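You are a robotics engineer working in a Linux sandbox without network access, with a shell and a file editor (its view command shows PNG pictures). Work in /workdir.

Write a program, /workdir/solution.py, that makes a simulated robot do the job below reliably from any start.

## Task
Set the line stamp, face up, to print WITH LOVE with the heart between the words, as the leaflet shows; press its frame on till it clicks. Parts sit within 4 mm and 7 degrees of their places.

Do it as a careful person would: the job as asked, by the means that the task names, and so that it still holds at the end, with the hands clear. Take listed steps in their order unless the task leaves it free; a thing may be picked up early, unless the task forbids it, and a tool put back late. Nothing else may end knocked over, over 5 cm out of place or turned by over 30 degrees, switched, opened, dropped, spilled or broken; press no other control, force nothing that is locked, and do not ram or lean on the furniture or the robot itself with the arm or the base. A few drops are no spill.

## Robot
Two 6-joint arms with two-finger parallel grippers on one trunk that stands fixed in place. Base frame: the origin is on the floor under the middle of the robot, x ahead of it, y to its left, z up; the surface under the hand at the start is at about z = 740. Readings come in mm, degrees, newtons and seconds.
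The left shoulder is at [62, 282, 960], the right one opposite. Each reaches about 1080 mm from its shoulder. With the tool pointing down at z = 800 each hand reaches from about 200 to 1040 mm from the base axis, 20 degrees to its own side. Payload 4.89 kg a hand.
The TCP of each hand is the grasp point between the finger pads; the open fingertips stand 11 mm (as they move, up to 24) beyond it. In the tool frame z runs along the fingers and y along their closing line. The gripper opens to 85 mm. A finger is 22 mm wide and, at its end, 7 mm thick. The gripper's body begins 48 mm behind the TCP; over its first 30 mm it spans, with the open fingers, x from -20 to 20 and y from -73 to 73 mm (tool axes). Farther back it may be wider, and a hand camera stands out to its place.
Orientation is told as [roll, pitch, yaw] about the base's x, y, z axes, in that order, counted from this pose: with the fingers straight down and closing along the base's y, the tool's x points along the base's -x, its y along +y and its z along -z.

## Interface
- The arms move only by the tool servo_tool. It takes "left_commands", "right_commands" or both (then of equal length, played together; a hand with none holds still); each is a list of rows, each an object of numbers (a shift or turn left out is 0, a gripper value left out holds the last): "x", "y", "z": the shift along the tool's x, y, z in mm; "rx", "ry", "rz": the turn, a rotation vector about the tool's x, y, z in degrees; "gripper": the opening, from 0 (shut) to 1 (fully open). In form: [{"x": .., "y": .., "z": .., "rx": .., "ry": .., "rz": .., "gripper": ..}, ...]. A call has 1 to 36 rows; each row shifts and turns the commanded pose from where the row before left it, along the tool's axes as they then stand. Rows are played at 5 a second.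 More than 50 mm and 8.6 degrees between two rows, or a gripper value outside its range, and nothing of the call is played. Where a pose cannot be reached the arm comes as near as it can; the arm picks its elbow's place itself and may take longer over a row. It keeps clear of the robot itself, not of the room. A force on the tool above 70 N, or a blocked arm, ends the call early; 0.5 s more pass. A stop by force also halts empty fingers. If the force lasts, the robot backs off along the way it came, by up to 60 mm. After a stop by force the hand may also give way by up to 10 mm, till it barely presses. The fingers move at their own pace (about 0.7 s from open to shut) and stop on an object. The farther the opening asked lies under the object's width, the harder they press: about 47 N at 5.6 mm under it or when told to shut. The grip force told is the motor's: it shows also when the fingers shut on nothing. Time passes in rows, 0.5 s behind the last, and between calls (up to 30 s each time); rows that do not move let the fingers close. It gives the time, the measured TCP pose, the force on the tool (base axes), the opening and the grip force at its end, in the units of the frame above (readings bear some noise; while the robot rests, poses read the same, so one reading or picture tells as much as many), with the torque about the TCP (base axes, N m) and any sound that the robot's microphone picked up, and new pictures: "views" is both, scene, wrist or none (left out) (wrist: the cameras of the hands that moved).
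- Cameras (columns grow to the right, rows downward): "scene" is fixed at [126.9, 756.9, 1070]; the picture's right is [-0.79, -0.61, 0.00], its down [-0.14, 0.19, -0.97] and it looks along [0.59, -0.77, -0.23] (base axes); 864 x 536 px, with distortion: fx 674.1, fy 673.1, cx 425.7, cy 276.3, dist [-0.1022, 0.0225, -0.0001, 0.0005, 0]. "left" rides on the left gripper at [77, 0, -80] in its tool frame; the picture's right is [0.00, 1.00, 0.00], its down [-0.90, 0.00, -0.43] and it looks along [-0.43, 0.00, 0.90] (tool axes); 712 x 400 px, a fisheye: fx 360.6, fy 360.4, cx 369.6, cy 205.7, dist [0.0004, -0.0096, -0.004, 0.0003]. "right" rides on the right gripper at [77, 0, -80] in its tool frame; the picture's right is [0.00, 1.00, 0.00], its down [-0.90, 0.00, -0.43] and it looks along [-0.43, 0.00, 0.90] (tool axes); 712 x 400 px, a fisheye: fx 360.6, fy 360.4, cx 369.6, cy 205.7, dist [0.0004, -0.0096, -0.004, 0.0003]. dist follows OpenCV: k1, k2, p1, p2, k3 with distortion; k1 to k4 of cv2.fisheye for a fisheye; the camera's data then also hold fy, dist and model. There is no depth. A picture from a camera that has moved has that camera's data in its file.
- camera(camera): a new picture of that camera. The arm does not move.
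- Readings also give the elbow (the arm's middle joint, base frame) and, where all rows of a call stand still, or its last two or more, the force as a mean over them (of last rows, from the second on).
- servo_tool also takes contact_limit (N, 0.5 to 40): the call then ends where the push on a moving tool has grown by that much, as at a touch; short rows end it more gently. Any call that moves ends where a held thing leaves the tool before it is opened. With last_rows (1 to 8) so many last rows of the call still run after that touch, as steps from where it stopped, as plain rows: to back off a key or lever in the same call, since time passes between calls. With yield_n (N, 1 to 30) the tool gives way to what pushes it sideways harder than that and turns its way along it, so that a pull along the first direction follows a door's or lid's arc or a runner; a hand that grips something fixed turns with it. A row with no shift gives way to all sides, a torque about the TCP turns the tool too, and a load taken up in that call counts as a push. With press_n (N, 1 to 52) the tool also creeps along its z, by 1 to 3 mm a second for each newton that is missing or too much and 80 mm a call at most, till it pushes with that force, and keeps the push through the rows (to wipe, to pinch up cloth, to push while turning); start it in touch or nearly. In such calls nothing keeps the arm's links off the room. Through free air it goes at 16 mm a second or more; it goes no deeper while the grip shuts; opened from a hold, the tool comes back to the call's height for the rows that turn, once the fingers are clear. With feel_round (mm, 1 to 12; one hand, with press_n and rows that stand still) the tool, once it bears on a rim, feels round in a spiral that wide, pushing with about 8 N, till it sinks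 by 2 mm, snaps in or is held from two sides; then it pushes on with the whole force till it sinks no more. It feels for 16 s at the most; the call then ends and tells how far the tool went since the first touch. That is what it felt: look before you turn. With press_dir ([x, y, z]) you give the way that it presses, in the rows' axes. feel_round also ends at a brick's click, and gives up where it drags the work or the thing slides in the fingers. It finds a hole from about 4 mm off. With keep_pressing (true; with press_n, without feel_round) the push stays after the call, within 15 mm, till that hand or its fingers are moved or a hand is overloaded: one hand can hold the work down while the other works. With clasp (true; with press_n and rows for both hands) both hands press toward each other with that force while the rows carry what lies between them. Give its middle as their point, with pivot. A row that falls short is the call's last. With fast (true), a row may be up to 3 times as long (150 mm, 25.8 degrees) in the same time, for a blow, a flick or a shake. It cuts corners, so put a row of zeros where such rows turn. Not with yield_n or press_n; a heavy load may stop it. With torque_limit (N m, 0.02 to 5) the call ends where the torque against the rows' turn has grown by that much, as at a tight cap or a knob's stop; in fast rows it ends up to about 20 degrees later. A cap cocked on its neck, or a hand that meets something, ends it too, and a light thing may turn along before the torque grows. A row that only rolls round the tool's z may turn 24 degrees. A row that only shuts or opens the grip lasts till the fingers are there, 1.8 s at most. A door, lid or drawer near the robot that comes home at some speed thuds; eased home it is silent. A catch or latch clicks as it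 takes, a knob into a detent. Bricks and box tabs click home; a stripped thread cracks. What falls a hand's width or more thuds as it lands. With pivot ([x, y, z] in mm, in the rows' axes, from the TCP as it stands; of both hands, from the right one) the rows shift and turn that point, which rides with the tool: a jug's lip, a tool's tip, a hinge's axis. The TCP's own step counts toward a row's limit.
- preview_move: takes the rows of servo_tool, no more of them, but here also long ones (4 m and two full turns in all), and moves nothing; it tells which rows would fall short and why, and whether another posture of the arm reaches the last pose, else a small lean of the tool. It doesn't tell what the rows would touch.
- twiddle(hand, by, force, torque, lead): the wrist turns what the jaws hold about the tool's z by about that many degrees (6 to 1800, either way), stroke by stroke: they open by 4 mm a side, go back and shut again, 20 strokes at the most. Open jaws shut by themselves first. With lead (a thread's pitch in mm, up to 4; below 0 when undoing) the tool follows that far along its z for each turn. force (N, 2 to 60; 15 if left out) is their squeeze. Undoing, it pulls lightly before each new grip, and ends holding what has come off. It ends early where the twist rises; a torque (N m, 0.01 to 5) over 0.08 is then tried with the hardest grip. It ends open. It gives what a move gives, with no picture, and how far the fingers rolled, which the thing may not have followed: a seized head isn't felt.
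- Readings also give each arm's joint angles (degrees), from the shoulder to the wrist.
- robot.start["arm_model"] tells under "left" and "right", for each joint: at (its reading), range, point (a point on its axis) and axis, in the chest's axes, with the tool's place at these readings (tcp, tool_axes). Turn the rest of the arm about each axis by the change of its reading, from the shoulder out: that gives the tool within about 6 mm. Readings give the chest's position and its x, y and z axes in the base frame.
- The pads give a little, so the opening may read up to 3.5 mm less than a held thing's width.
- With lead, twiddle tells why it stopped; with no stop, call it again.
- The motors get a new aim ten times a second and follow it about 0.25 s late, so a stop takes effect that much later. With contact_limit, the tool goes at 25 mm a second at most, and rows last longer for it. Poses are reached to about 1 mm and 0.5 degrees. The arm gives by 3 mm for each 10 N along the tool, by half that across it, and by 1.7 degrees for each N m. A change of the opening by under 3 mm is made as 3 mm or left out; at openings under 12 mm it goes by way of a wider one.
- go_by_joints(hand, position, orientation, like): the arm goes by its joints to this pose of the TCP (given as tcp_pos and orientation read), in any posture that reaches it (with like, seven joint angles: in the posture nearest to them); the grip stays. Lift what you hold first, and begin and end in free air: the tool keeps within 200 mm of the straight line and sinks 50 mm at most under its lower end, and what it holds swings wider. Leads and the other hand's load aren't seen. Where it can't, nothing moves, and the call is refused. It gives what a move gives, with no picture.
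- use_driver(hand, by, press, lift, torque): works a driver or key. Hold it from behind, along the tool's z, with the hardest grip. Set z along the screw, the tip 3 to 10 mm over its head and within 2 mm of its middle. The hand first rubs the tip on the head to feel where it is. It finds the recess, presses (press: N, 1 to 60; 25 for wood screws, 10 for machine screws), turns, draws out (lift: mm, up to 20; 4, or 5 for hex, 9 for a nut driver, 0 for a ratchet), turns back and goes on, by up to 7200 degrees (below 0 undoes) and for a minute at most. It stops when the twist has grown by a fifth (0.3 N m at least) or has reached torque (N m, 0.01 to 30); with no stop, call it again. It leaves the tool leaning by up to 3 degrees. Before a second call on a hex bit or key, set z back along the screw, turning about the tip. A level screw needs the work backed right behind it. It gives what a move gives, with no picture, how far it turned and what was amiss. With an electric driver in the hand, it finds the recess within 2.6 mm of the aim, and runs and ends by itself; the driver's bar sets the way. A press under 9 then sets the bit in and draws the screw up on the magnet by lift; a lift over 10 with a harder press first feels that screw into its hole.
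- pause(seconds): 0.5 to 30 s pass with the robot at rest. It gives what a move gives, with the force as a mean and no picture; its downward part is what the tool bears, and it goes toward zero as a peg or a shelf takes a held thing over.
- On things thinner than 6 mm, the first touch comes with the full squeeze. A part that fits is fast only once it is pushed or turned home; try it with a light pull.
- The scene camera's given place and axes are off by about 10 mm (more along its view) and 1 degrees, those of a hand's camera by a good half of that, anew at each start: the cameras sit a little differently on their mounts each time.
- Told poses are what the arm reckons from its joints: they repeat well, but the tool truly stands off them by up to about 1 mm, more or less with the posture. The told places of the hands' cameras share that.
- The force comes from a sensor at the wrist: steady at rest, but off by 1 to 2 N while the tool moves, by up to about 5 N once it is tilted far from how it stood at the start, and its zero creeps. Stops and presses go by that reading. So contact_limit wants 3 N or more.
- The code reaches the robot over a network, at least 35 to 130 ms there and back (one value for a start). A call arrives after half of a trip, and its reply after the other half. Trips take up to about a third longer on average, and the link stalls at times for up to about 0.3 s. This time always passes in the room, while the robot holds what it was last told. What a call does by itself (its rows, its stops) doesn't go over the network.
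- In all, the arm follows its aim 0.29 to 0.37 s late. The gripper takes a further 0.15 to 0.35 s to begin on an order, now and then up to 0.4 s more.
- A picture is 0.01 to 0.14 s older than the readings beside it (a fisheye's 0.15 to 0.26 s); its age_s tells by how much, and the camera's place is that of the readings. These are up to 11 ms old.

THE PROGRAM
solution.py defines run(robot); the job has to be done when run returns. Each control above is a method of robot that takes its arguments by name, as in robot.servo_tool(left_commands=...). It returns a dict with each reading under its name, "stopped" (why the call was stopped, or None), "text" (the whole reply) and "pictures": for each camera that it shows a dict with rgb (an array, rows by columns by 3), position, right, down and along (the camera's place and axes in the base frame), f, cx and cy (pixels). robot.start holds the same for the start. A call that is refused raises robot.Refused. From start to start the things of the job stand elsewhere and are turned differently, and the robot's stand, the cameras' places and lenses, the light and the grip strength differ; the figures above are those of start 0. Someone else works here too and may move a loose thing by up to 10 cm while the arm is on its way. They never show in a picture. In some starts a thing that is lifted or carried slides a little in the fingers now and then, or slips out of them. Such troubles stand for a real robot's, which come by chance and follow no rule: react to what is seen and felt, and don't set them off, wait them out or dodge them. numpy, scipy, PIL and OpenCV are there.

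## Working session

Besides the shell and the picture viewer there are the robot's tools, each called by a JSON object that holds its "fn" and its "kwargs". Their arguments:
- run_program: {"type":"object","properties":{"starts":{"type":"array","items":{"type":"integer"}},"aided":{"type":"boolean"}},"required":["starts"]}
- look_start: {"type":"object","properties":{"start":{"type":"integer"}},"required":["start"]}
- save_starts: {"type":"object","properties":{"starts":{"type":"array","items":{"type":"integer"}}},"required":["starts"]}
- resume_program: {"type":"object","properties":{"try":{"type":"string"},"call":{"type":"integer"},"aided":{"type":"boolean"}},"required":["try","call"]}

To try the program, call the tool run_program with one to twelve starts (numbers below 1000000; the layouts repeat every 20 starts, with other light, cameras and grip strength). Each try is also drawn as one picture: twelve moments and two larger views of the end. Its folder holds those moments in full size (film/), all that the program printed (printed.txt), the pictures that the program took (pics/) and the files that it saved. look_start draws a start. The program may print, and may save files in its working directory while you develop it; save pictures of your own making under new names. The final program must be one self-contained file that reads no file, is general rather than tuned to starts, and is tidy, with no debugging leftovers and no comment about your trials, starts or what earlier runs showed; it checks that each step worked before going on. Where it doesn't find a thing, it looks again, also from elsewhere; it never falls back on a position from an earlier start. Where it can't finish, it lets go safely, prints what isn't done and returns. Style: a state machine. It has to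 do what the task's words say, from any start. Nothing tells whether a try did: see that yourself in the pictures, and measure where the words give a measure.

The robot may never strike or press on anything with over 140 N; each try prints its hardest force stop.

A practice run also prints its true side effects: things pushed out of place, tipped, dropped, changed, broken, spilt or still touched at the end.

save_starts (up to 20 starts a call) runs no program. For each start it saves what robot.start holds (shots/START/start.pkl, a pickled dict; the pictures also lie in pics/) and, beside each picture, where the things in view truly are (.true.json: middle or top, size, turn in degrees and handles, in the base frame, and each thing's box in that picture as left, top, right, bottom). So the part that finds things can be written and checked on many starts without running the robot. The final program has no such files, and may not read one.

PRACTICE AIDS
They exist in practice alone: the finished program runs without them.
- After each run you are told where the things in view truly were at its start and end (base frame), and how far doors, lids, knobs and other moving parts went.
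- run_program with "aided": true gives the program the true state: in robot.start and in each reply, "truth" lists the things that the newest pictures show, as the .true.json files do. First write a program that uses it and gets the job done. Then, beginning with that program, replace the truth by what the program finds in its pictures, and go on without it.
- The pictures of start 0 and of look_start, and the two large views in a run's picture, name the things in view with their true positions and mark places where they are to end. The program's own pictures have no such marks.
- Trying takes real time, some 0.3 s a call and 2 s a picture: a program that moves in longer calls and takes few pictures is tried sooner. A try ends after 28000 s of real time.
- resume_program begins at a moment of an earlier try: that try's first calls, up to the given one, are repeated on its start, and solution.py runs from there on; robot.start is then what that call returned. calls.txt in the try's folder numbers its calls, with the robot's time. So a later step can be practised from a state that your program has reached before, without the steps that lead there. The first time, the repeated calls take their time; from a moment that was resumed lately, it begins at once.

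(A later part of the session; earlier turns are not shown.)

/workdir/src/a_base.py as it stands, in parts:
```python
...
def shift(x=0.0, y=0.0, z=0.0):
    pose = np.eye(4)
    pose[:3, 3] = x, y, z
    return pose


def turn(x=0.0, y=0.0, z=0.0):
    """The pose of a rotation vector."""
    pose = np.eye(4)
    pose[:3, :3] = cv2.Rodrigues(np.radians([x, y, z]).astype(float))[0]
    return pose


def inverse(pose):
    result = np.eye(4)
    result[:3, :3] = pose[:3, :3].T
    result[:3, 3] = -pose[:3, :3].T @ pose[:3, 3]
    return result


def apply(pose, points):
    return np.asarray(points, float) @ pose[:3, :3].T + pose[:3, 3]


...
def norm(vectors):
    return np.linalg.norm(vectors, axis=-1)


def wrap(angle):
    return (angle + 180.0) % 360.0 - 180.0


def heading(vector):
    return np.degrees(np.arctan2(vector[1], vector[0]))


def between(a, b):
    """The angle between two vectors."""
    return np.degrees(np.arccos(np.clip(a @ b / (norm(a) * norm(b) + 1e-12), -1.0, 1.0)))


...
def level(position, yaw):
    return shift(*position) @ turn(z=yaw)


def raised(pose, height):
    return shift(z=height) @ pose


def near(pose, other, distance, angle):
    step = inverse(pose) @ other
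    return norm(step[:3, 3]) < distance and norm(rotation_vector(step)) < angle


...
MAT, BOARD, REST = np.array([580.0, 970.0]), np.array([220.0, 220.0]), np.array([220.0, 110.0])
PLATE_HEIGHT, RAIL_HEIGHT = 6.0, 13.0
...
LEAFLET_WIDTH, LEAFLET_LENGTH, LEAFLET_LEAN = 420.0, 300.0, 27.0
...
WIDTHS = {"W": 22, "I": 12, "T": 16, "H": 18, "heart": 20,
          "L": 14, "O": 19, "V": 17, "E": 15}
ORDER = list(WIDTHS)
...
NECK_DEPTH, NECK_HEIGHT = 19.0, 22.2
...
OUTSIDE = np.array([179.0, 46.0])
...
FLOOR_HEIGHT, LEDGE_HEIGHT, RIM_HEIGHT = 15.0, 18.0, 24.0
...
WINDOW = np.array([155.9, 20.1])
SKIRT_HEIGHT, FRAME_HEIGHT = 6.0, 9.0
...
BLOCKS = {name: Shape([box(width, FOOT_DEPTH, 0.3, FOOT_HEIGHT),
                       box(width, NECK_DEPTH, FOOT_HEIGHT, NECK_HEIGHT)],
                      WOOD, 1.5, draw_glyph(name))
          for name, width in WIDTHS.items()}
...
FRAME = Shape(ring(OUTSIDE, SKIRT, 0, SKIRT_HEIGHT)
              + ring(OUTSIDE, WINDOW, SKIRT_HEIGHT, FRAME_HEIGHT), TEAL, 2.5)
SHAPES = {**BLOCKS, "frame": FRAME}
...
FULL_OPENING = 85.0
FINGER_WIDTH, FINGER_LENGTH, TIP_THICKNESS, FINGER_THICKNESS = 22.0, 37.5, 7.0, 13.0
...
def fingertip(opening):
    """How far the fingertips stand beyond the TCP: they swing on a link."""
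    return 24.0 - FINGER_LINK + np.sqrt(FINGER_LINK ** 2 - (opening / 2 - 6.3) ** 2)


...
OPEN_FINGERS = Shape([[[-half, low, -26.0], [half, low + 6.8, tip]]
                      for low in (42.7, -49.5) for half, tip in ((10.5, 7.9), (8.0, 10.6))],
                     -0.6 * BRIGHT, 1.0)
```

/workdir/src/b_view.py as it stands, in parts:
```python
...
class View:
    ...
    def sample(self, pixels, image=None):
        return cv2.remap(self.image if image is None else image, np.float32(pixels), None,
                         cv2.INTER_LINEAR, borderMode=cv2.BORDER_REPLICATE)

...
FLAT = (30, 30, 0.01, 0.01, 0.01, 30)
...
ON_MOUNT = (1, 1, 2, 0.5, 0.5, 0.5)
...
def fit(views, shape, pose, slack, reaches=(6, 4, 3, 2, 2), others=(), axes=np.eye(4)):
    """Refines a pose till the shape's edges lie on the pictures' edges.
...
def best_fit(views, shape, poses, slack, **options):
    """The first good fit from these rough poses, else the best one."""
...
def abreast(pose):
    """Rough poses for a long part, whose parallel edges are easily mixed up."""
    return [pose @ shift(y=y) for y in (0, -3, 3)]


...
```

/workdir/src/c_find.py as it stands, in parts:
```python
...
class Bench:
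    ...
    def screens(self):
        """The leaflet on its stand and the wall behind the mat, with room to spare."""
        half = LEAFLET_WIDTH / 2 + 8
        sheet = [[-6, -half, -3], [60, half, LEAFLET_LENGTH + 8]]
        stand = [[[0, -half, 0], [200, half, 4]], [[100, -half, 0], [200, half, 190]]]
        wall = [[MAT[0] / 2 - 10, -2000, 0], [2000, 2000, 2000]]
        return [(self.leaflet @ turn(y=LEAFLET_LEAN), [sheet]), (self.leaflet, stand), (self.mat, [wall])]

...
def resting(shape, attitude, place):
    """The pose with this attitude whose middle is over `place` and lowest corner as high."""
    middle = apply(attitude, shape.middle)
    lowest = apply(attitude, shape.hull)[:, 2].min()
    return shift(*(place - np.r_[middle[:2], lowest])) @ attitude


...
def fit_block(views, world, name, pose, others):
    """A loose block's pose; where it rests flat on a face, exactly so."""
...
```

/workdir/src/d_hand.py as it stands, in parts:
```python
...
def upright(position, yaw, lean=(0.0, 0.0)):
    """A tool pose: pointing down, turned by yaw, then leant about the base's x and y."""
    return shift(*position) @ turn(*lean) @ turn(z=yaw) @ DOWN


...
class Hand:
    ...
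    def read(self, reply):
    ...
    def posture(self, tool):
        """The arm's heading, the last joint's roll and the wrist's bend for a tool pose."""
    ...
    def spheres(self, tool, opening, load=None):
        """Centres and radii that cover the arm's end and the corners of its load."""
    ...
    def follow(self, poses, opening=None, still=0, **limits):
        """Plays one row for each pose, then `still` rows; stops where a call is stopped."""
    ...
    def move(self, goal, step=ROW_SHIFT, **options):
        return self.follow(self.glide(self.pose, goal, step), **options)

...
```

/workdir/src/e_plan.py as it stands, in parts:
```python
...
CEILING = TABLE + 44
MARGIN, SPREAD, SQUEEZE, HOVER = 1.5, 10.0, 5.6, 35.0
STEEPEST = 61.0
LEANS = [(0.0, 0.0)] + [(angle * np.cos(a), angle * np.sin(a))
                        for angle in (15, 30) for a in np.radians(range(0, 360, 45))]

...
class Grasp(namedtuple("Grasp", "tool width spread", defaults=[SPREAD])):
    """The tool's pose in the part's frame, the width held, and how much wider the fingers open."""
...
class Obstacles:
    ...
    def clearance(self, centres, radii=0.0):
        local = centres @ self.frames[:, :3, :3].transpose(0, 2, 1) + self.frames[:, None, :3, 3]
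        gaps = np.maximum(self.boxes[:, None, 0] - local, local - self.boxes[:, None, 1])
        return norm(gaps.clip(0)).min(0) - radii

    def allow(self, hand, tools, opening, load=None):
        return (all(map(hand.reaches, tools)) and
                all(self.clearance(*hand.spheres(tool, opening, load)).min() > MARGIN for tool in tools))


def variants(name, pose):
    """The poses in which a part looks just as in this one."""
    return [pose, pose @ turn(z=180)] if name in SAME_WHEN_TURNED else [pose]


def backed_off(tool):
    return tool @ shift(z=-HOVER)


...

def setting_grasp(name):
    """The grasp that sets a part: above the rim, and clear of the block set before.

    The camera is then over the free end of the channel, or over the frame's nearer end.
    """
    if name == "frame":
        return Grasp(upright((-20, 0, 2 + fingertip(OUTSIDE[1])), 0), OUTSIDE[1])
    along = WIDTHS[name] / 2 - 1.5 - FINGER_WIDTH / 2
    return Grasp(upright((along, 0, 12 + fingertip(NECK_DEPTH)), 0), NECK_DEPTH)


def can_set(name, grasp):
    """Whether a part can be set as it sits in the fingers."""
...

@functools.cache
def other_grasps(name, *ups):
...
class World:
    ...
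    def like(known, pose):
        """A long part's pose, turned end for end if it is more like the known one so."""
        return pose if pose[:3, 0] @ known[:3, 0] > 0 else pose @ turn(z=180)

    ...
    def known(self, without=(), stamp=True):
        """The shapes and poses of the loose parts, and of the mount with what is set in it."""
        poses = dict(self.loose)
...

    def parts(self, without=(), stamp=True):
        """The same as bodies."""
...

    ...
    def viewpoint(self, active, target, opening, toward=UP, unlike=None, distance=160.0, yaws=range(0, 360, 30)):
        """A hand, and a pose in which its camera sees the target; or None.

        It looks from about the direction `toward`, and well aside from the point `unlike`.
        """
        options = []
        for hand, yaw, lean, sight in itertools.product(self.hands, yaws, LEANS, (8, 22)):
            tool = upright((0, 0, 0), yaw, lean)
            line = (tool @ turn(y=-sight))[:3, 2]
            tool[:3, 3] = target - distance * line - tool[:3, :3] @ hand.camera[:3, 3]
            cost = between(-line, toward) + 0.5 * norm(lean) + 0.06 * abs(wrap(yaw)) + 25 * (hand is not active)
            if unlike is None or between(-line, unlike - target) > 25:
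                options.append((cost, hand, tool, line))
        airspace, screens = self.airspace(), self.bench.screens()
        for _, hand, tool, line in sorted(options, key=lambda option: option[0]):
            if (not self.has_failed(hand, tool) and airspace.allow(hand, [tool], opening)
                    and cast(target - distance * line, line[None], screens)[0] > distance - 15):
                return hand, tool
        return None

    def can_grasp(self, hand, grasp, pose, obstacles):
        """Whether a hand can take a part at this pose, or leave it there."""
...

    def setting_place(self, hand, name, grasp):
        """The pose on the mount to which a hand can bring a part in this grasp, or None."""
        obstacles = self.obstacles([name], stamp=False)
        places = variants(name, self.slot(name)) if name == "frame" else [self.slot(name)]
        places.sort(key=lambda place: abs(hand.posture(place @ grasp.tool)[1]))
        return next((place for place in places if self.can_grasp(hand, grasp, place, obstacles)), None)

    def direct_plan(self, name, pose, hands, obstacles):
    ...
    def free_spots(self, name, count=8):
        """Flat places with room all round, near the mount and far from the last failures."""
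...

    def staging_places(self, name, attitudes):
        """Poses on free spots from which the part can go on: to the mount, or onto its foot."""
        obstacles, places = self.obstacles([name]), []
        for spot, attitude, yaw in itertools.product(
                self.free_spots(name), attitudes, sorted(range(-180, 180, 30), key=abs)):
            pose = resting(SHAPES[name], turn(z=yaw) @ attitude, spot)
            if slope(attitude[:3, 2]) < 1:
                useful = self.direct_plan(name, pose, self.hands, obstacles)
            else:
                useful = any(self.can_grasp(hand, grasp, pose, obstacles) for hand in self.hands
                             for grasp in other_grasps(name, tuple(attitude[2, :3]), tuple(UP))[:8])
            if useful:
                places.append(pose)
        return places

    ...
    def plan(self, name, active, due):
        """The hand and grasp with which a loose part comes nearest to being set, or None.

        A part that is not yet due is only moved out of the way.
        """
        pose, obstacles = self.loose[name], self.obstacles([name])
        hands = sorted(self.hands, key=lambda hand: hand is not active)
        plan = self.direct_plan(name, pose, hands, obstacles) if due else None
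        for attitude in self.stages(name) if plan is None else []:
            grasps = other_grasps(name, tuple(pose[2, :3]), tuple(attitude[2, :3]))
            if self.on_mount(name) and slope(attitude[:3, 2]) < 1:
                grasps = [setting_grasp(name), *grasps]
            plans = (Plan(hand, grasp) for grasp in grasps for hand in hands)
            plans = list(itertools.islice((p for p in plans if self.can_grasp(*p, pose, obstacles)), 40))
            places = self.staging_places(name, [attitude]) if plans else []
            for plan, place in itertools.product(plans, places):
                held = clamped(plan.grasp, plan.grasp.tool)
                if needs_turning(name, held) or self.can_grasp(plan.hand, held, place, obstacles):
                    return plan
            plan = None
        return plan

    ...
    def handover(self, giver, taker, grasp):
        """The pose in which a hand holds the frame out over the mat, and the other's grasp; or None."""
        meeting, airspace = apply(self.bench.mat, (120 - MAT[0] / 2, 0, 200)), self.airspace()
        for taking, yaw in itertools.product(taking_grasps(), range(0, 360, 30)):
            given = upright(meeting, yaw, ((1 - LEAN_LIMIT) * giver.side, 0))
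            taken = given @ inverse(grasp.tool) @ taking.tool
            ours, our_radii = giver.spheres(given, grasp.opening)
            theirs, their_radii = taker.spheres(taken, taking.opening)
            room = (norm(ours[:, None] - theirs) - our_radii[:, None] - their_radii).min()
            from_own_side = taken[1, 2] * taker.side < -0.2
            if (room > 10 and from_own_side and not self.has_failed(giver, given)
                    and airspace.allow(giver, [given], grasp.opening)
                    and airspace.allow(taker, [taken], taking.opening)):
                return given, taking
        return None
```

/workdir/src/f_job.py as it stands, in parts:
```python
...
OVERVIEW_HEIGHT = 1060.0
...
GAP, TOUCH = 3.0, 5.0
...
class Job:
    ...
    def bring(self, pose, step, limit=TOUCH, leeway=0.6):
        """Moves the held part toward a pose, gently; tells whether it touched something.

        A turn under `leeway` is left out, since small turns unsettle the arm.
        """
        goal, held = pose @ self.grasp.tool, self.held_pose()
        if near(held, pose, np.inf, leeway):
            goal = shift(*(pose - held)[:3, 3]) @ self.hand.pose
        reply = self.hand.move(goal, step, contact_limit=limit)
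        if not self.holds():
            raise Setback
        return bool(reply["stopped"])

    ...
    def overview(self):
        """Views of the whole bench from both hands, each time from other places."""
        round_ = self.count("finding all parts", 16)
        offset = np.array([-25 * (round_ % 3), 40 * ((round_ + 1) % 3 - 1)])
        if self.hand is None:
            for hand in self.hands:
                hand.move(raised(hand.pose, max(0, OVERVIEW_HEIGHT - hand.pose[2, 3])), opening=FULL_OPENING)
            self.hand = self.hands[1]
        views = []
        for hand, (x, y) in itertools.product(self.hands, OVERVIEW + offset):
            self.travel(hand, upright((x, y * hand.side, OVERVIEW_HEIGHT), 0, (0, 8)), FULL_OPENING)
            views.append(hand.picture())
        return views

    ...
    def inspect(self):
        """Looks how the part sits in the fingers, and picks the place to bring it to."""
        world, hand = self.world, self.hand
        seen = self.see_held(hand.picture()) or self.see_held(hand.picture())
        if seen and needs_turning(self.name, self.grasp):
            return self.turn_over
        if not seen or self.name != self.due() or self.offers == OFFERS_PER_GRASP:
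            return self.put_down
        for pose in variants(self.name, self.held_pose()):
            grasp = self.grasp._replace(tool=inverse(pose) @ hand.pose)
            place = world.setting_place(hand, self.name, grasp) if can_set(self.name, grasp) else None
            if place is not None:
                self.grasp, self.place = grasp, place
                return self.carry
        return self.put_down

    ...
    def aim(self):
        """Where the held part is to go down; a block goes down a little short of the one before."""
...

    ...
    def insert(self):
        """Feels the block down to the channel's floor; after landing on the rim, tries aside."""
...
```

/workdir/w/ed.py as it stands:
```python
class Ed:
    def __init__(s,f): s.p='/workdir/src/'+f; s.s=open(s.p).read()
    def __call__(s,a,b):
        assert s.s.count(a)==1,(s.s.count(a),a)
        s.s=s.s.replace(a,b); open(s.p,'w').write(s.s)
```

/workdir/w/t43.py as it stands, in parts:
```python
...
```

{"fn": "resume_program", "kwargs": {"try": "029_start12", "call": 824, "aided": true}}

```text
start 12: the program ran to its end; ended at 2497 s after 618 calls; force stops 0; side effects: none; picture: runs/030_start12/film.png
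truly, at the start (base frame, mm): stamp mount middle [743.0, -31.0, 752.0], turned -179.0 degrees; letter w type block middle [756.0, 231.0, 758.0], turned -54.0 degrees; letter i type block middle [730.0, 31.0, 752.0], turned -61.0 degrees; letter t type block middle [773.0, 64.0, 752.0], turned 172.0 degrees; letter h type block middle [599.0, 318.0, 752.0], turned 129.0 degrees; heart type block middle [688.0, 46.0, 752.0], turned 9.0 degrees; letter l type block middle [802.0, 178.0, 758.0], turned 144.0 degrees; letter o type block middle [594.0, 208.0, 752.0], turned -79.0 degrees; letter v type block middle [588.0, 267.0, 752.0], turned -149.0 degrees; letter e type block middle [738.0, 287.0, 758.0], turned 19.0 degrees; stamp frame middle [695.0, -349.0, 757.0], turned -58.0 degrees; type board middle [745.0, 247.0, 743.0], turned -90.0 degrees; frame rest middle [695.0, -349.0, 746.0], turned -58.0 degrees
truly, at the end (base frame, mm): stamp mount middle [754.0, -27.0, 752.0], turned 173.0 degrees; letter w type block middle [820.0, -34.0, 767.0], turned -7.0 degrees; letter i type block middle [803.0, -32.0, 767.0], turned -7.0 degrees; letter t type block middle [789.0, -31.0, 767.0], turned -7.0 degrees; letter h type block middle [772.0, -28.0, 767.0], turned 173.0 degrees; heart type block middle [753.0, -26.0, 767.0], turned -7.0 degrees; letter l type block middle [736.0, -24.0, 767.0], turned -7.0 degrees; letter o type block middle [720.0, -22.0, 767.0], turned -7.0 degrees; letter v type block middle [702.0, -20.0, 767.0], turned -7.0 degrees; letter e type block middle [686.0, -18.0, 767.0], turned -7.0 degrees; stamp frame middle [754.0, -27.0, 763.0], turned -7.0 degrees; front panel middle [683.0, -758.0, 779.0], turned 90.0 degrees; end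 wall middle [775.0, -727.0, 783.0], turned -90.0 degrees
The stamp is set and its frame has clicked on.
```

```bash
cd /workdir && grep -E "^[A-Z]|TRUE|PLAN|STAGED" runs/030_start12/log.txt | grep -vE "^(IDENTIFY|PUZZLE|CHOOSE|CHECK_ROW|DEVISE|APPROACH|PICK|SURVEY|INSPECT)" | cut -c1-100 | head -60; grep -A22 "^FIT_FRAME" runs/030_start12/log.txt | cut -c1-210 | head -40
```

```text
   TRUE ([798.0, 32.0, 744.0], -1.0, 0) believed [798.  30. 744.] -1 0
   PLAN left 46.0 [60.  0. 24.] 0
PUT_DOWN frame t=1460 cpu=10
   TRUE ([778.0, -169.0, 744.0], 90.0, 0) believed [ 778. -170.  744.] 90 0
   PLAN right 46.0 [-20.   0.  24.] 0
DROP 0 [24. 25.] x
RECOVER frame t=1538 cpu=20
   TRUE ([730.0, -97.0, 744.0], -179.0, 180) believed [730. -98. 745.] 1 180
   PLAN right 46.0 [  0.  -0. -15.] 180
RECOVER frame t=1614 cpu=39
   TRUE ([730.0, -97.0, 745.0], -179.0, 180) believed [731. -99. 744.] 1 180
   PLAN right 46.0 [  0.  -0. -15.] 180
TURN_OVER frame t=1691 cpu=59
PUT_DOWN frame t=1718 cpu=59
   TRUE ([777.0, -164.0, 744.0], -90.0, 0) believed [ 777. -165.  744.] 90 0
   PLAN right 46.0 [-20.  -0.  24.] 0
RECOVER frame t=1793 cpu=69
   TRUE ([778.0, -166.0, 744.0], -93.0, 0) believed [ 778. -168.  744.] 87 0
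   PLAN right 46.0 [-20.  -0.  24.] 0
DROP 2 [ -6. -22.] x
RECOVER frame t=1864 cpu=79
   TRUE ([742.0, -50.0, 761.0], 177.0, 53) believed [742. -51. 761.] 177 53
   PLAN right 12.95 [ -0. -17.  28.] 0
PUT_DOWN frame t=1954 cpu=118
RECOVER frame t=1959 cpu=118
   TRUE ([876.0, -241.0, 744.0], -86.0, 0) believed [ 876. -242.  745.] 94 0
   PLAN right 46.0 [-20.  -0.  24.] 0
RECOVER frame t=2028 cpu=128
   TRUE ([774.0, 22.0, 757.0], -17.0, 37) believed [774.  20. 757.] 163 38
   PLAN left 12.95 [-20.  17.  28.] 0
PUT_DOWN frame t=2115 cpu=153
   TRUE ([778.0, -168.0, 744.0], 180.0, 0) believed [ 779. -169.  745.] 0 0
   PLAN right 46.0 [-20.   0.  24.] 0
DROP 2 [15.  8.] x
RECOVER frame t=2199 cpu=163
   TRUE ([770.0, 7.0, 757.0], 176.0, 37) believed [770.   6. 758.] 176 39
   PLAN left 12.95 [-20.  12.  28.] 10
RECOVER frame t=2284 cpu=188
   TRUE ([771.0, 10.0, 754.0], 173.0, 24) believed [772.   9. 753.] 173 25
   PLAN right 12.95 [ -0. -12.  28.] 10
PUT_DOWN frame t=2362 cpu=212
   TRUE ([957.0, -376.0, 744.0], -30.0, 0) believed [ 957. -378.  744.] 150 0
   PLAN right 46.0 [20. -0. 24.] 0
CARRY frame t=2444 cpu=220
LOWER frame t=2452 cpu=220
   STAGED frame off
FIT_FRAME frame t=2455 cpu=220
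PRESS frame t=2471 cpu=220
FINISH frame t=2490 cpu=221
WIND_UP frame t=2491 cpu=222
FIT_FRAME frame t=2455 cpu=220
   mv r 1 [732.9 -28.7 803.3] err [ 0.54 -0.19  0.37 -0.    0.01 -0.08] op 46.0 sq 36 F [ 0.5 -0.6 -1.9] 5.0  
   mv r 1 [733.8 -28.3 803. ] err [-0.59  0.41 -0.31 -0.   -0.   -0.  ] op 46.0 sq 36 F [ 0.3 -0.7 -1.4] 5.0  
   mv r 1 [732.9 -28.8 801.8] err [ 0.68 -0.43 -0.12 -0.   -0.   -0.  ] op 46.0 sq 36 F [ 0.5 -0.6 -1.5] 5.0  
   mv r 1 [733.8 -28.2 800.7] err [-0.57  0.56 -0.01 -0.   -0.    0.  ] op 46.0 sq 36 F [ 0.  -0.9 -1.7] 5.0  
   mv r 1 [732.6 -28.5 799.6] err [ 1.01 -0.21  0.07 -0.   -0.   -0.  ] op 46.0 sq 36 F [ 0.2 -0.8 -1.8] 5.0  
   mv r 1 [733.7 -29.3 798.6] err [-0.75 -0.68  0.09 -0.   -0.   -0.  ] op 46.0 sq 36 F [ 0.1  0.1 -1.1] 5.0  
   mv r 19 [733.8 -29.1 793.4] err [ -0.2    0.21 -13.72   0.1   -0.4    0.  ] op 46.0 sq 37 F [-0.7 -0.8 -1.8] 4 stopped in row 9 (right hand): the force on the tool changed by as muc 
   mv r 0 [734.8 -29.4 782.8] err  op 46.0 sq 36 F [ 0.1 -1.  -1. ]  stopped in row 3 (right hand): it sank and bears again, or is held fro 
   mv r 0 [734.8 -29.4 782.9] err  op 56.0 sq 0 F [ 0.4 -0.5 -2.3]   
   mv r 3 [734.9 -29.4 817.5] err [ 0.14  0.19  0.4  -0.    0.    0.  ] op 56.0 sq 0 F [ 0.2 -0.3 -2.1]   
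PRESS frame t=2471 cpu=220
   view 161 right
   fit stamp 0.71/718 [753.7 -31.5 740.   -6.4   0. ] moved [-0.01 -0.59  0.   -0.   -0.   -0.03]
   fit frame 0.76/182 [755.1 -31.6 758.3  -6.3   0.1] moved [ 1.46  0.11  0.32 -0.05  0.1   0.1 ]
   mv r 1 [753.9 -31.3 810.9] err [-0.23  0.23 -0.43 -0.1  -0.29 -0.32] op 28.0 sq 0 F [-0.3 -1.  -2.1]   
   mv r 4 [752.9 -32.1 796.8] err [ 0.67 -0.68 -0.33  0.2   0.21  0.18] op 28.0 sq 0 F [ 0.4 -1.1 -0.6] 5.0  
   mv r 10 [754.5 -31.4 791.1] err [-0.84  0.2  -3.63 -0.   -0.19  0.18] op 28.0 sq 0 F [ 0.4 -0.9 -0.2] 5.0 stopped in row 10 (right hand): the force on the tool changed by as mu 
   mv r 0 [754.8 -31.2 790.6] err  op 28.5 sq 2 F [-2.7 -2.6 12. ]   
   mv r 0 [754.8 -30.9 790.3] err  op 28.8 sq 2 F [-2.3 -1.8 19.2]   
   mv r 0 [755.6 -30.7 790.4] err  op 27.2 sq 9 F [-5.2 -3.6 29.5]   
   mv r 0 [755.4 -30.7 789.1] err  op 26.8 sq 8 F [-7.8 -4.9 39.3]   snap
   mv r 10 [752.7 -32.6 803. ] err [ 0.81 -1.2  22.47  0.1   0.21  0.18] op 32.5 sq 0 F [ 1.4 -1.1 -3. ]   
```

```bash
cd /workdir && for d in runs/01[5-9]_* runs/02[0-3]_* runs/027_*; do echo -n "$(basename $d):$(grep -c ^PICK $d/log.txt)[$(grep ^RECOVER $d/log.txt | awk '{print $2}' | tr '\n' ' ')] "; done; echo; for t in 1614 1793 1959 2028 2284; do grep -B5 "RECOVER frame t=$t" runs/030_start12/log.txt | grep -E "mv|RECOVER" | cut -c1-200; done
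```

```text
015_start2:0[] 016_start2:0[] 017_start2:0[] 018_start0:10[] 018_start1:10[] 018_start3:16[E ] 019_start4:11[V ] 019_start5:12[O ] 019_start6:10[] 019_start7:14[T ] 020_start10:13[] 020_start11:10[] 020_start12:25[L O O ] 020_start13:12[] 020_start8:11[] 020_start9:11[] 021_start4:4[W I I ] 021_start6:23[W I T H heart L O ] 022_start4:32[W I T H heart L O V E frame ] 022_start6:27[W I T H heart L O V E ] 023_start12:11[L ] 023_start14:13[] 023_start15:10[] 023_start16:13[] 027_start15:10[] 027_start17:10[] 027_start18:10[] 027_start19:10[] 027_start20:10[] 027_start21:10[] 027_start22:10[] 027_start23:16[W T L ] 
   mv r 7 [729.  -97.4 763.9] err [ 0.06  0.2  -0.39 -0.2  -0.2  -0.13] op 56.0 sq 0 F [-0.4 -0.4 -0.5] 7.0  
   mv r 0 [729.  -97.4 764.1] err  op 46.0 sq 36 F [-0.4 -0.6 -1.1]   
   mv r 5 [729.1 -97.6 812.3] err [-0.1 -0.2 -0.2 -0.  -0.  -0. ] op 40.0 sq 0 F [-0.7 -0.6 -2. ]  stopped in row 5 (right hand): the held thing left the tool; the comma 
RECOVER frame t=1614 cpu=39
   mv r 7 [ 777.3 -184.7  762.8] err [ 0.11 -0.24  0.7  -0.    0.1   0.1 ] op 56.5 sq 0 F [-0.1 -0.8 -0.9] 7.0  
   mv r 0 [ 777.4 -184.7  762.9] err  op 46.0 sq 35 F [-0.5 -0.7 -0.4]   
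   mv r 5 [ 776.8 -184.9  810.9] err [ 0.2   0.6   0.01 -0.    0.   -0.  ] op 40.8 sq 0 F [ 0.4 -1.5 -2.4]  stopped in row 5 (right hand): the held thing left the tool; the comma 
RECOVER frame t=1793 cpu=69
   mv r 34 [ 882.4 -286.4  883.9] err [-107.21  -57.57  -81.91   10.42  -14.31   48.04] op 6.8 sq 0 F [ 0.3 -0.4 -1. ]  stopped in row 22 (right hand): the held thing left the tool; the comm 
RECOVER frame t=1959 cpu=118
   mv r 5 [ 878.3 -261.8  810.7] err [-0.29 -0.12  0.   -0.    0.    0.  ] op 46.0 sq 36 F [-0.1 -0.7 -2.8]   
   mv r 16 [779.   -0.4 811.1] err [-0.23  0.98 -0.49  0.1   0.21 -0.26] op 37.5 sq 0 F [ 0.8 -0.5 -1.4]  stopped in row 17 (right hand): the held thing left the tool; the comm 
RECOVER frame t=2028 cpu=128
   mv l 1 [792.3  30.6 801.5] err [-0.21 -0.08  0.44 -0.1   0.07  0.01] op 20.5 sq 0 F [ 0.   0.3 -0.2]   
   mv l 7 [790.7  10.9 784.5] err [-0.06 -0.44 -0.49 -0.1   0.    0.09] op 20.5 sq 0 F [-0.5  0.7 -0.3] 7.0  
   mv l 0 [790.7  10.9 784.5] err  op 7.2 sq 1 F [-0.6 -0.2 -0.5]   
RECOVER frame t=2284 cpu=188
```

```bash
cd /workdir && python - <<'E'
import sys; sys.path.insert(0,'w')
from ed import Ed
f=Ed('f_job.py')
f('''            del world.loose["frame"]
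            return False
''','''            world.loose.pop("frame", None)
            return False
''')
f('''        except (GiveUp, self.robot.Refused) as reason:
''','''        except Exception as reason:  # whatever stops the job, the hands must let go safely
''')
E
cat src/[a-y]_*.py > w/all.py; python - <<'E'
import ast,re,collections
src=open('/workdir/w/all.py').read(); t=ast.parse(src)
words=collections.Counter(re.findall(r'[A-Za-z_]\w*',src))
for n in ast.walk(t):
    if isinstance(n,(ast.FunctionDef,ast.ClassDef)) and words[n.name]<2: print('unused def',n.name)
    if isinstance(n,ast.Name) and isinstance(n.ctx,ast.Store) and words[n.id]<2: print('unused',n.id)
    if isinstance(n,ast.Attribute) and isinstance(n.ctx,ast.Store) and words[n.attr]<2: print('unused attr',n.attr)
    if isinstance(n,ast.FunctionDef):
        loads={x.id for x in ast.walk(n) if isinstance(x,ast.Name) and isinstance(x.ctx,ast.Load)}
        for x in ast.walk(n):
            if isinstance(x,ast.Name) and isinstance(x.ctx,ast.Store) and x.id not in loads and x.id!='_': print('unused local',n.name,x.id)
        for a in n.args.args:
            if a.arg not in loads and a.arg!='self': print('unused arg',n.name,a.arg)
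L=src.split('\n'); print(len(L),[sum(len(l)>k for l in L) for k in (100,105,110)])
E
awk 'length>104{print FILENAME":"FNR": "$0}' src/*.py; grep -n "yaws" src/e_plan.py
```

```text
unused local press world
1890 [41, 16, 5]
src/b_view.py:258:     contrast = view.sample(pixels - 3 * normals, brightness) - view.sample(pixels + 3 * normals, brightness)
src/b_view.py:273:             shape, pose = (things[number][0], poses[number]) if number >= 0 else (OPEN_FINGERS, view.tool)
src/c_find.py:108:         return [(self.leaflet @ turn(y=LEAFLET_LEAN), [sheet]), (self.leaflet, stand), (self.mat, [wall])]
src/c_find.py:152:         things.append((shape, best_fit(views, shape, abreast(rough), FLAT, others=bench.screens()).pose))
src/c_find.py:227:         scores = np.tensordot(np.float32(weights), windows[kinds, rows, columns], 1) / (weights.sum() + 20)
src/c_find.py:244:     flats = [fit(views, shape, pose, FLAT, others=others) for pose in poses if near(pose, free.pose, 6, 8)]
src/c_find.py:256:     plain = (body == 0) & (apply(inverse(pose), view.eye + rays * depth[:, None])[:, 2] < NECK_HEIGHT - 1)
src/c_find.py:269:             if any(guess.name == other.name and near(guess.pose, other.pose, 20, 16) for other in tried):
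src/c_find.py:272:             shape, pose = BLOCKS[guess.name], fit_block(views, world, guess.name, guess.pose, others).pose
src/e_plan.py:36:                 all(self.clearance(*hand.spheres(tool, opening, load)).min() > MARGIN for tool in tools))
src/e_plan.py:87:         holds += [(side @ shift(0, (hole + rail) / 2, 4.5) @ turn(x=tilt), rail, 7) for tilt in (0, 10, 20, 30)]
src/e_plan.py:89:     return [Grasp(level((along, 0, 0), end) @ tips @ upright((0, 0, fingertip(width)), yaw), width, spread)
src/e_plan.py:97:     return [Grasp(turn(z=end) @ shift(along, 0, height) @ turn(y=tilt) @ upright((0, 0, fingertip(width)), yaw),
src/e_plan.py:267:                 stops[1:1] = [shift(x=min(0, max(-nearer, front - stop[0, 3]))) @ stop for stop in stops]
src/e_plan.py:274:     def viewpoint(self, active, target, opening, toward=UP, unlike=None, distance=160.0, yaws=range(0, 360, 30)):
src/e_plan.py:284:             cost = between(-line, toward) + 0.5 * norm(lean) + 0.06 * abs(wrap(yaw)) + 25 * (hand is not active)
src/e_plan.py:311:             for variant in sorted(variants(name, pose), key=lambda v: abs(hand.posture(v @ grasp.tool)[1])):
src/e_plan.py:320:         x, y = np.meshgrid(*(np.arange(radius + 35 - side / 2, side / 2 - radius - 35, 15) for side in MAT))
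src/e_plan.py:367:             plans = list(itertools.islice((p for p in plans if self.can_grasp(*p, pose, obstacles)), 40))
src/f_job.py:93:         if poses is None or hand.follow(poses, opening, still=1)["stopped"] or not near(hand.pose, goal, 6, 3):
src/f_job.py:180:                 hand.move(raised(hand.pose, max(0, OVERVIEW_HEIGHT - hand.pose[2, 3])), opening=FULL_OPENING)
274:    def viewpoint(self, active, target, opening, toward=UP, unlike=None, distance=160.0, yaws=range(0, 360, 30)):
280:        for hand, yaw, lean, sight in itertools.product(self.hands, yaws, LEANS, (8, 22)):
```

```bash
cd /workdir && mkdir -p w/bak4 && cp src/* w/bak4/ && awk 'length>100 && length<=104{print FILENAME":"FNR": "$0}' src/*.py
```

```text
src/b_view.py:259:     view.hand.camera = view.hand.camera @ shift(*shifts[(contrast.clip(-0.4, 0.4) @ tinted).argmax()])
src/c_find.py:243:     poses = [resting(shape, turn(z=yaw) @ attitude, np.r_[middle[:2], height]) for height in heights]
src/e_plan.py:88:     holds.append((shift(0, WINDOW[1] / 2 + 3, FRAME_HEIGHT / 2) @ turn(x=-90), FRAME_HEIGHT, SPREAD))
src/e_plan.py:95:     """Grasps with which a hand takes the frame's face from the other hand, upright or leaning out."""
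src/e_plan.py:104:     """Whether a grasp takes the frame from behind or from its edge, so that it can't be laid down."""
src/e_plan.py:212:         poses = [] if rough is None else [self.like(self.mount, rough) @ shift(x=x) for x in (0, -4, 4)]
src/e_plan.py:220:         heights = (RAIL_HEIGHT, 0, PLATE_HEIGHT, RIM_HEIGHT, FLOOR_HEIGHT + NECK_HEIGHT - SKIRT_HEIGHT)
src/e_plan.py:222:         tilts = [turn(y=10), turn(y=-10), *(turn(x=roll) for roll in (20, -20, 40, -40, 65, -65, 90))]
src/e_plan.py:223:         slants = [resting(FRAME, turn(z=heading(rough[:3, 0])) @ tilt, rough[:3, 3]) for tilt in tilts]
src/e_plan.py:305:         return next((place for place in places if self.can_grasp(hand, grasp, place, obstacles)), None)
src/e_plan.py:384:                 for lift, place in itertools.product((0, 5, 10), self.staging_places(name, [attitude])):
src/e_plan.py:390:         """The pose in which a hand holds the frame out over the mat, and the other's grasp; or None."""
src/f_job.py:76:         return None if self.grasp is None else apply(inverse(self.grasp.tool), SHAPES[self.name].hull)
src/f_job.py:132:             self.bring(shift(*miss[:2] / 2 * (norm(miss[:2]) < 1.2), height) @ place, 3, leeway=leeway)
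src/f_job.py:208:         return [name for name in ORDER if name not in self.world.row and name not in self.world.loose]
src/f_job.py:278:         crowding = [name for name in others if near(world.loose[name], world.loose[due], 70, np.inf)]
src/f_job.py:307:         if hand.move(tool, 4, contact_limit=TOUCH + 2)["stopped"] and not near(hand.pose, tool, 1.5, 2):
src/f_job.py:316:             hand.move(raised(hand.pose, CEILING + 4 - apply(self.origin, shape.hull)[:, 2].min()), 12)
src/f_job.py:329:             place = world.setting_place(hand, self.name, grasp) if can_set(self.name, grasp) else None
src/f_job.py:497:         found = best_fit([view], FRAME, abreast(self.aim()), ON_MOUNT, others=world.parts(["frame"]))
```

```bash
cd /workdir && python - <<'E'
import sys; sys.path.insert(0,'w')
from ed import Ed
b=Ed('b_view.py')
b('''    contrast = view.sample(pixels - 3 * normals, brightness) - view.sample(pixels + 3 * normals, brightness)
    view.hand.camera = view.hand.camera @ shift(*shifts[(contrast.clip(-0.4, 0.4) @ tinted).argmax()])
''','''    before, after = (view.sample(pixels + side * normals, brightness) for side in (-3, 3))
    best = ((before - after).clip(-0.4, 0.4) @ tinted).argmax()
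    view.hand.camera = view.hand.camera @ shift(*shifts[best])
''')
b('''            shape, pose = (things[number][0], poses[number]) if number >= 0 else (OPEN_FINGERS, view.tool)
''','''            shape = things[number][0] if number >= 0 else OPEN_FINGERS
            pose = poses[number] if number >= 0 else view.tool
''')
c=Ed('c_find.py')
c('''        return [(self.leaflet @ turn(y=LEAFLET_LEAN), [sheet]), (self.leaflet, stand), (self.mat, [wall])]
''','''        leaning = self.leaflet @ turn(y=LEAFLET_LEAN)
        return [(leaning, [sheet]), (self.leaflet, stand), (self.mat, [wall])]
''')
c('''        things.append((shape, best_fit(views, shape, abreast(rough), FLAT, others=bench.screens()).pose))
''','''        found = best_fit(views, shape, abreast(rough), FLAT, others=bench.screens())
        things.append((shape, found.pose))
''')
c('''        scores = np.tensordot(np.float32(weights), windows[kinds, rows, columns], 1) / (weights.sum() + 20)
        _, score, _, offset = cv2.minMaxLoc(scores)
''','''        shown = np.tensordot(np.float32(weights), windows[kinds, rows, columns], 1)
        _, score, _, offset = cv2.minMaxLoc(shown / (weights.sum() + 20))
''')
c('''    poses = [resting(shape, turn(z=yaw) @ attitude, np.r_[middle[:2], height]) for height in heights]
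    flats = [fit(views, shape, pose, FLAT, others=others) for pose in poses if near(pose, free.pose, 6, 8)]
''','''    poses = [resting(shape, turn(z=yaw) @ attitude, np.r_[middle[:2], z]) for z in heights]
    flats = [fit(views, shape, pose, FLAT, others=others)
             for pose in poses if near(pose, free.pose, 6, 8)]
''')
c('''    plain = (body == 0) & (apply(inverse(pose), view.eye + rays * depth[:, None])[:, 2] < NECK_HEIGHT - 1)
''','''    hits = apply(inverse(pose), view.eye + rays * depth[:, None])
    plain = (body == 0) & (hits[:, 2] < NECK_HEIGHT - 1)
''')
c('''            if any(guess.name == other.name and near(guess.pose, other.pose, 20, 16) for other in tried):
''','''            if any(guess.name == old.name and near(guess.pose, old.pose, 20, 16) for old in tried):
''')
c('''            shape, pose = BLOCKS[guess.name], fit_block(views, world, guess.name, guess.pose, others).pose
''','''            shape = BLOCKS[guess.name]
            pose = fit_block(views, world, guess.name, guess.pose, others).pose
''')
e=Ed('e_plan.py')
e('''        return (all(map(hand.reaches, tools)) and
                all(self.clearance(*hand.spheres(tool, opening, load)).min() > MARGIN for tool in tools))
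''','''        return all(map(hand.reaches, tools)) and all(
            self.clearance(*hand.spheres(tool, opening, load)).min() > MARGIN for tool in tools)
''')
e('''def setting_grasp(name):''','''def grasp_at(tips, width, yaw=0, spread=SPREAD):
    """The grasp that comes down along the z of the pose `tips`, with the fingertips at it."""
    return Grasp(tips @ upright((0, 0, fingertip(width)), yaw), width, spread)


def setting_grasp(name):''')
e('''        return Grasp(upright((-20, 0, 2 + fingertip(OUTSIDE[1])), 0), OUTSIDE[1])
    along = WIDTHS[name] / 2 - 1.5 - FINGER_WIDTH / 2
    return Grasp(upright((along, 0, 12 + fingertip(NECK_DEPTH)), 0), NECK_DEPTH)
''','''        return grasp_at(shift(-20, 0, 2), OUTSIDE[1])
    return grasp_at(shift(WIDTHS[name] / 2 - 1.5 - FINGER_WIDTH / 2, 0, 12), NECK_DEPTH)
''')
s=e.s; i=s.index('        holds += [(side @ shift(0, (hole'); j=s.index('@functools.cache')
e(s[i:j],'''        holds += [(side @ shift(0, (hole + rail) / 2, 4.5) @ turn(x=tilt), rail, 7)
                  for tilt in (0, 10, 20, 30)]
    edge = shift(0, WINDOW[1] / 2 + 3, FRAME_HEIGHT / 2) @ turn(x=-90)
    holds.append((edge, FRAME_HEIGHT, SPREAD))
    return [grasp_at(level((along, 0, 0), end) @ tips, width, yaw, spread)
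            for (tips, width, spread), along, end, yaw in itertools.product(
                holds, (0, -20, 20, -40, 40, -60, 60), (0, 180), (0, 180))]


def taking_grasps():
    """Grasps that take the frame by its face from the other hand, upright or leaning out."""
    holds = shift(z=2), shift(z=7.5) @ turn(y=36)
    return [grasp_at(turn(z=end) @ shift(x=along) @ tips, OUTSIDE[1], yaw, 2 * SPREAD)
            for tips, along, end, yaw in itertools.product(holds, (40, 60), (0, 180), (0, 180))]


def needs_turning(name, grasp):
    """Whether a grasp has the frame from behind or by its edge, and so cannot lay it down."""
    return name == "frame" and grasp.tool[2, 2] > -0.5


''')
e('''        poses = [] if rough is None else [self.like(self.mount, rough) @ shift(x=x) for x in (0, -4, 4)]
''','''        shifts = () if rough is None else (0, -4, 4)
        poses = [self.like(self.mount, rough) @ shift(x=x) for x in shifts]
''')
e('''        heights = (RAIL_HEIGHT, 0, PLATE_HEIGHT, RIM_HEIGHT, FLOOR_HEIGHT + NECK_HEIGHT - SKIRT_HEIGHT)
''','''        on_blocks = FLOOR_HEIGHT + NECK_HEIGHT - SKIRT_HEIGHT
        heights = RAIL_HEIGHT, 0, PLATE_HEIGHT, RIM_HEIGHT, on_blocks
''')
e('''        tilts = [turn(y=10), turn(y=-10), *(turn(x=roll) for roll in (20, -20, 40, -40, 65, -65, 90))]
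        slants = [resting(FRAME, turn(z=heading(rough[:3, 0])) @ tilt, rough[:3, 3]) for tilt in tilts]
''','''        tilts = [turn(y=10), turn(y=-10), *(turn(x=x) for x in (20, -20, 40, -40, 65, -65, 90))]
        lengthwise = turn(z=heading(rough[:3, 0]))
        slants = [resting(FRAME, lengthwise @ tilt, rough[:3, 3]) for tilt in tilts]
''')
e('''                stops[1:1] = [shift(x=min(0, max(-nearer, front - stop[0, 3]))) @ stop for stop in stops]
''','''                stops[1:1] = [shift(x=np.clip(front - stop[0, 3], -nearer, 0)) @ stop
                              for stop in stops]
''')
e(', distance=160.0, yaws=range(0, 360, 30)):',', distance=160.0):')
e('itertools.product(self.hands, yaws, LEANS, (8, 22))','itertools.product(self.hands, YAWS, LEANS, (8, 22))')
e('itertools.product(taking_grasps(), range(0, 360, 30))','itertools.product(taking_grasps(), YAWS)')
e('STEEPEST = 61.0\n','STEEPEST = 61.0\nYAWS = range(0, 360, 30)\n')
e('''            cost = between(-line, toward) + 0.5 * norm(lean) + 0.06 * abs(wrap(yaw)) + 25 * (hand is not active)
''','''            effort = 0.5 * norm(lean) + 0.06 * abs(wrap(yaw)) + 25 * (hand is not active)
''')
e('options.append((cost, hand, tool, line))','options.append((between(-line, toward) + effort, hand, tool, line))')
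e('''        places.sort(key=lambda place: abs(hand.posture(place @ grasp.tool)[1]))
        return next((place for place in places if self.can_grasp(hand, grasp, place, obstacles)), None)
''','''        return next((place for place in by_ease(hand, grasp, places)
                     if self.can_grasp(hand, grasp, place, obstacles)), None)
''')
e('''            for variant in sorted(variants(name, pose), key=lambda v: abs(hand.posture(v @ grasp.tool)[1])):
''','''            for variant in by_ease(hand, grasp, variants(name, pose)):
''')
e('''def backed_off(tool):''','''def by_ease(hand, grasp, poses):
    """A part's poses, in the order of how far the wrist has to roll for them."""
    return sorted(poses, key=lambda pose: abs(hand.posture(pose @ grasp.tool)[1]))


def backed_off(tool):''')
e('''        x, y = np.meshgrid(*(np.arange(radius + 35 - side / 2, side / 2 - radius - 35, 15) for side in MAT))
''','''        x, y = np.meshgrid(*(np.arange(-half, half, 15) for half in MAT / 2 - radius - 35))
''')
e('''            plans = list(itertools.islice((p for p in plans if self.can_grasp(*p, pose, obstacles)), 40))
''','''            plans = (plan for plan in plans if self.can_grasp(*plan, pose, obstacles))
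            plans = list(itertools.islice(plans, 40))
''')
e('''                for lift, place in itertools.product((0, 5, 10), self.staging_places(name, [attitude])):
''','''                places = self.staging_places(name, attitude)
                for lift, place in itertools.product((0, 5, 10), places):
''')
e('places = self.staging_places(name, [attitude]) if plans else []','places = self.staging_places(name, attitude) if plans else []')
e('''    def staging_places(self, name, attitudes):''','''    def staging_places(self, name, attitude):''')
e('''        for spot, attitude, yaw in itertools.product(
                self.free_spots(name), attitudes, sorted(range(-180, 180, 30), key=abs)):
''','''        for spot, yaw in itertools.product(self.free_spots(name), sorted(map(wrap, YAWS), key=abs)):
''')
e('''        """The pose in which a hand holds the frame out over the mat, and the other's grasp; or None."""''',
  '''        """The pose in which a hand holds the frame out, and the other one's grasp; or None."""''')
f=Ed('f_job.py')
f('''        return None if self.grasp is None else apply(inverse(self.grasp.tool), SHAPES[self.name].hull)
''','''        """The held part's corners in the tool's frame, or None."""
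        if self.grasp is None:
            return None
        return apply(inverse(self.grasp.tool), SHAPES[self.name].hull)
''')
f('''        if poses is None or hand.follow(poses, opening, still=1)["stopped"] or not near(hand.pose, goal, 6, 3):
''','''        stopped = poses is None or hand.follow(poses, opening, still=1)["stopped"]
        if stopped or not near(hand.pose, goal, 6, 3):
''')
f('''            self.bring(shift(*miss[:2] / 2 * (norm(miss[:2]) < 1.2), height) @ place, 3, leeway=leeway)
''','''            left_over = miss[:2] / 2 * (norm(miss[:2]) < 1.2)
            self.bring(shift(*left_over, height) @ place, 3, leeway=leeway)
''')
f('''                hand.move(raised(hand.pose, max(0, OVERVIEW_HEIGHT - hand.pose[2, 3])), opening=FULL_OPENING)
''','''                rise = max(0, OVERVIEW_HEIGHT - hand.pose[2, 3])
                hand.move(raised(hand.pose, rise), opening=FULL_OPENING)
''')
f('''        return [name for name in ORDER if name not in self.world.row and name not in self.world.loose]
''','''        """The blocks whose place is not known."""
        return [name for name in ORDER if name not in self.world.row | self.world.loose]
''')
f('''        crowding = [name for name in others if near(world.loose[name], world.loose[due], 70, np.inf)]
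''','''        crowding = [name for name in others if near(world.loose[name], world.loose[due], 70)]
''')
f('''        if near(held, pose, np.inf, leeway):''','''        if near(held, pose, angle=leeway):''')
f('''        if hand.move(tool, 4, contact_limit=TOUCH + 2)["stopped"] and not near(hand.pose, tool, 1.5, 2):
''','''        touched = hand.move(tool, 4, contact_limit=TOUCH + 2)["stopped"]
        if touched and not near(hand.pose, tool, 1.5, 2):
''')
f('''            hand.move(raised(hand.pose, CEILING + 4 - apply(self.origin, shape.hull)[:, 2].min()), 12)
''','''            lowest = apply(self.origin, shape.hull)[:, 2].min()
            hand.move(raised(hand.pose, CEILING + 4 - lowest), 12)
''')
f('''            place = world.setting_place(hand, self.name, grasp) if can_set(self.name, grasp) else None
            if place is not None:
''','''            place = world.setting_place(hand, self.name, grasp)
            if place is not None and can_set(self.name, grasp):
''')
f('''        found = best_fit([view], FRAME, abreast(self.aim()), ON_MOUNT, others=world.parts(["frame"]))
''','''        others = world.parts(["frame"])
        found = best_fit([view], FRAME, abreast(self.aim()), ON_MOUNT, others=others)
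''')
f('''        world, hand = self.world, self.hand
        along = (0, -45, 45)''','''        hand = self.hand
        along = (0, -45, 45)''')
a=Ed('a_base.py')
a('def near(pose, other, distance, angle):','def near(pose, other, distance=np.inf, angle=np.inf):')
E
awk 'length>100{print FILENAME":"FNR": "$0}' src/*.py; python w/t43.py | head -2; python w/t40.py 026_start12 61; sh w/build.sh
```

```text
12 [667.5 -50.  940. ] [902.52  -1.4  740.  ] {(46, 72, True, True, 1): 38, (6, 72, True, True, 1): 74, (9, 18, True, True, 1): 15, (9, 35, False, True, 1): 4, (9, 35, True, True, 1): 1} 8
15 [520. -50. 940.] [720.02 -96.4  740.  ] {(46, 72, True, True, 1): 38, (6, 72, True, True, 1): 74, (9, 18, True, True, 1): 15, (9, 35, False, True, 1): 3, (9, 35, True, True, 1): 2} 8
True 17.472626209259033
[ 720.83 -316.53  757.26] 101.2640748394439 167.13771148042238 0.7253169070855465 {'name': 'stamp frame', 'centre': [721.0, -315.0, 756.0], 'size': [179.0, 46.0, 9.0], 'yaw': -79.0, 'tilt': 167, 'foot_top_z': [740.0, 773.0]}
0.14451336860656738 ('right', np.float64(46.0), array([  0.  ,  -0.  , -14.51]), np.float64(179.9999189679299), np.float64(12.862288519577612))
```

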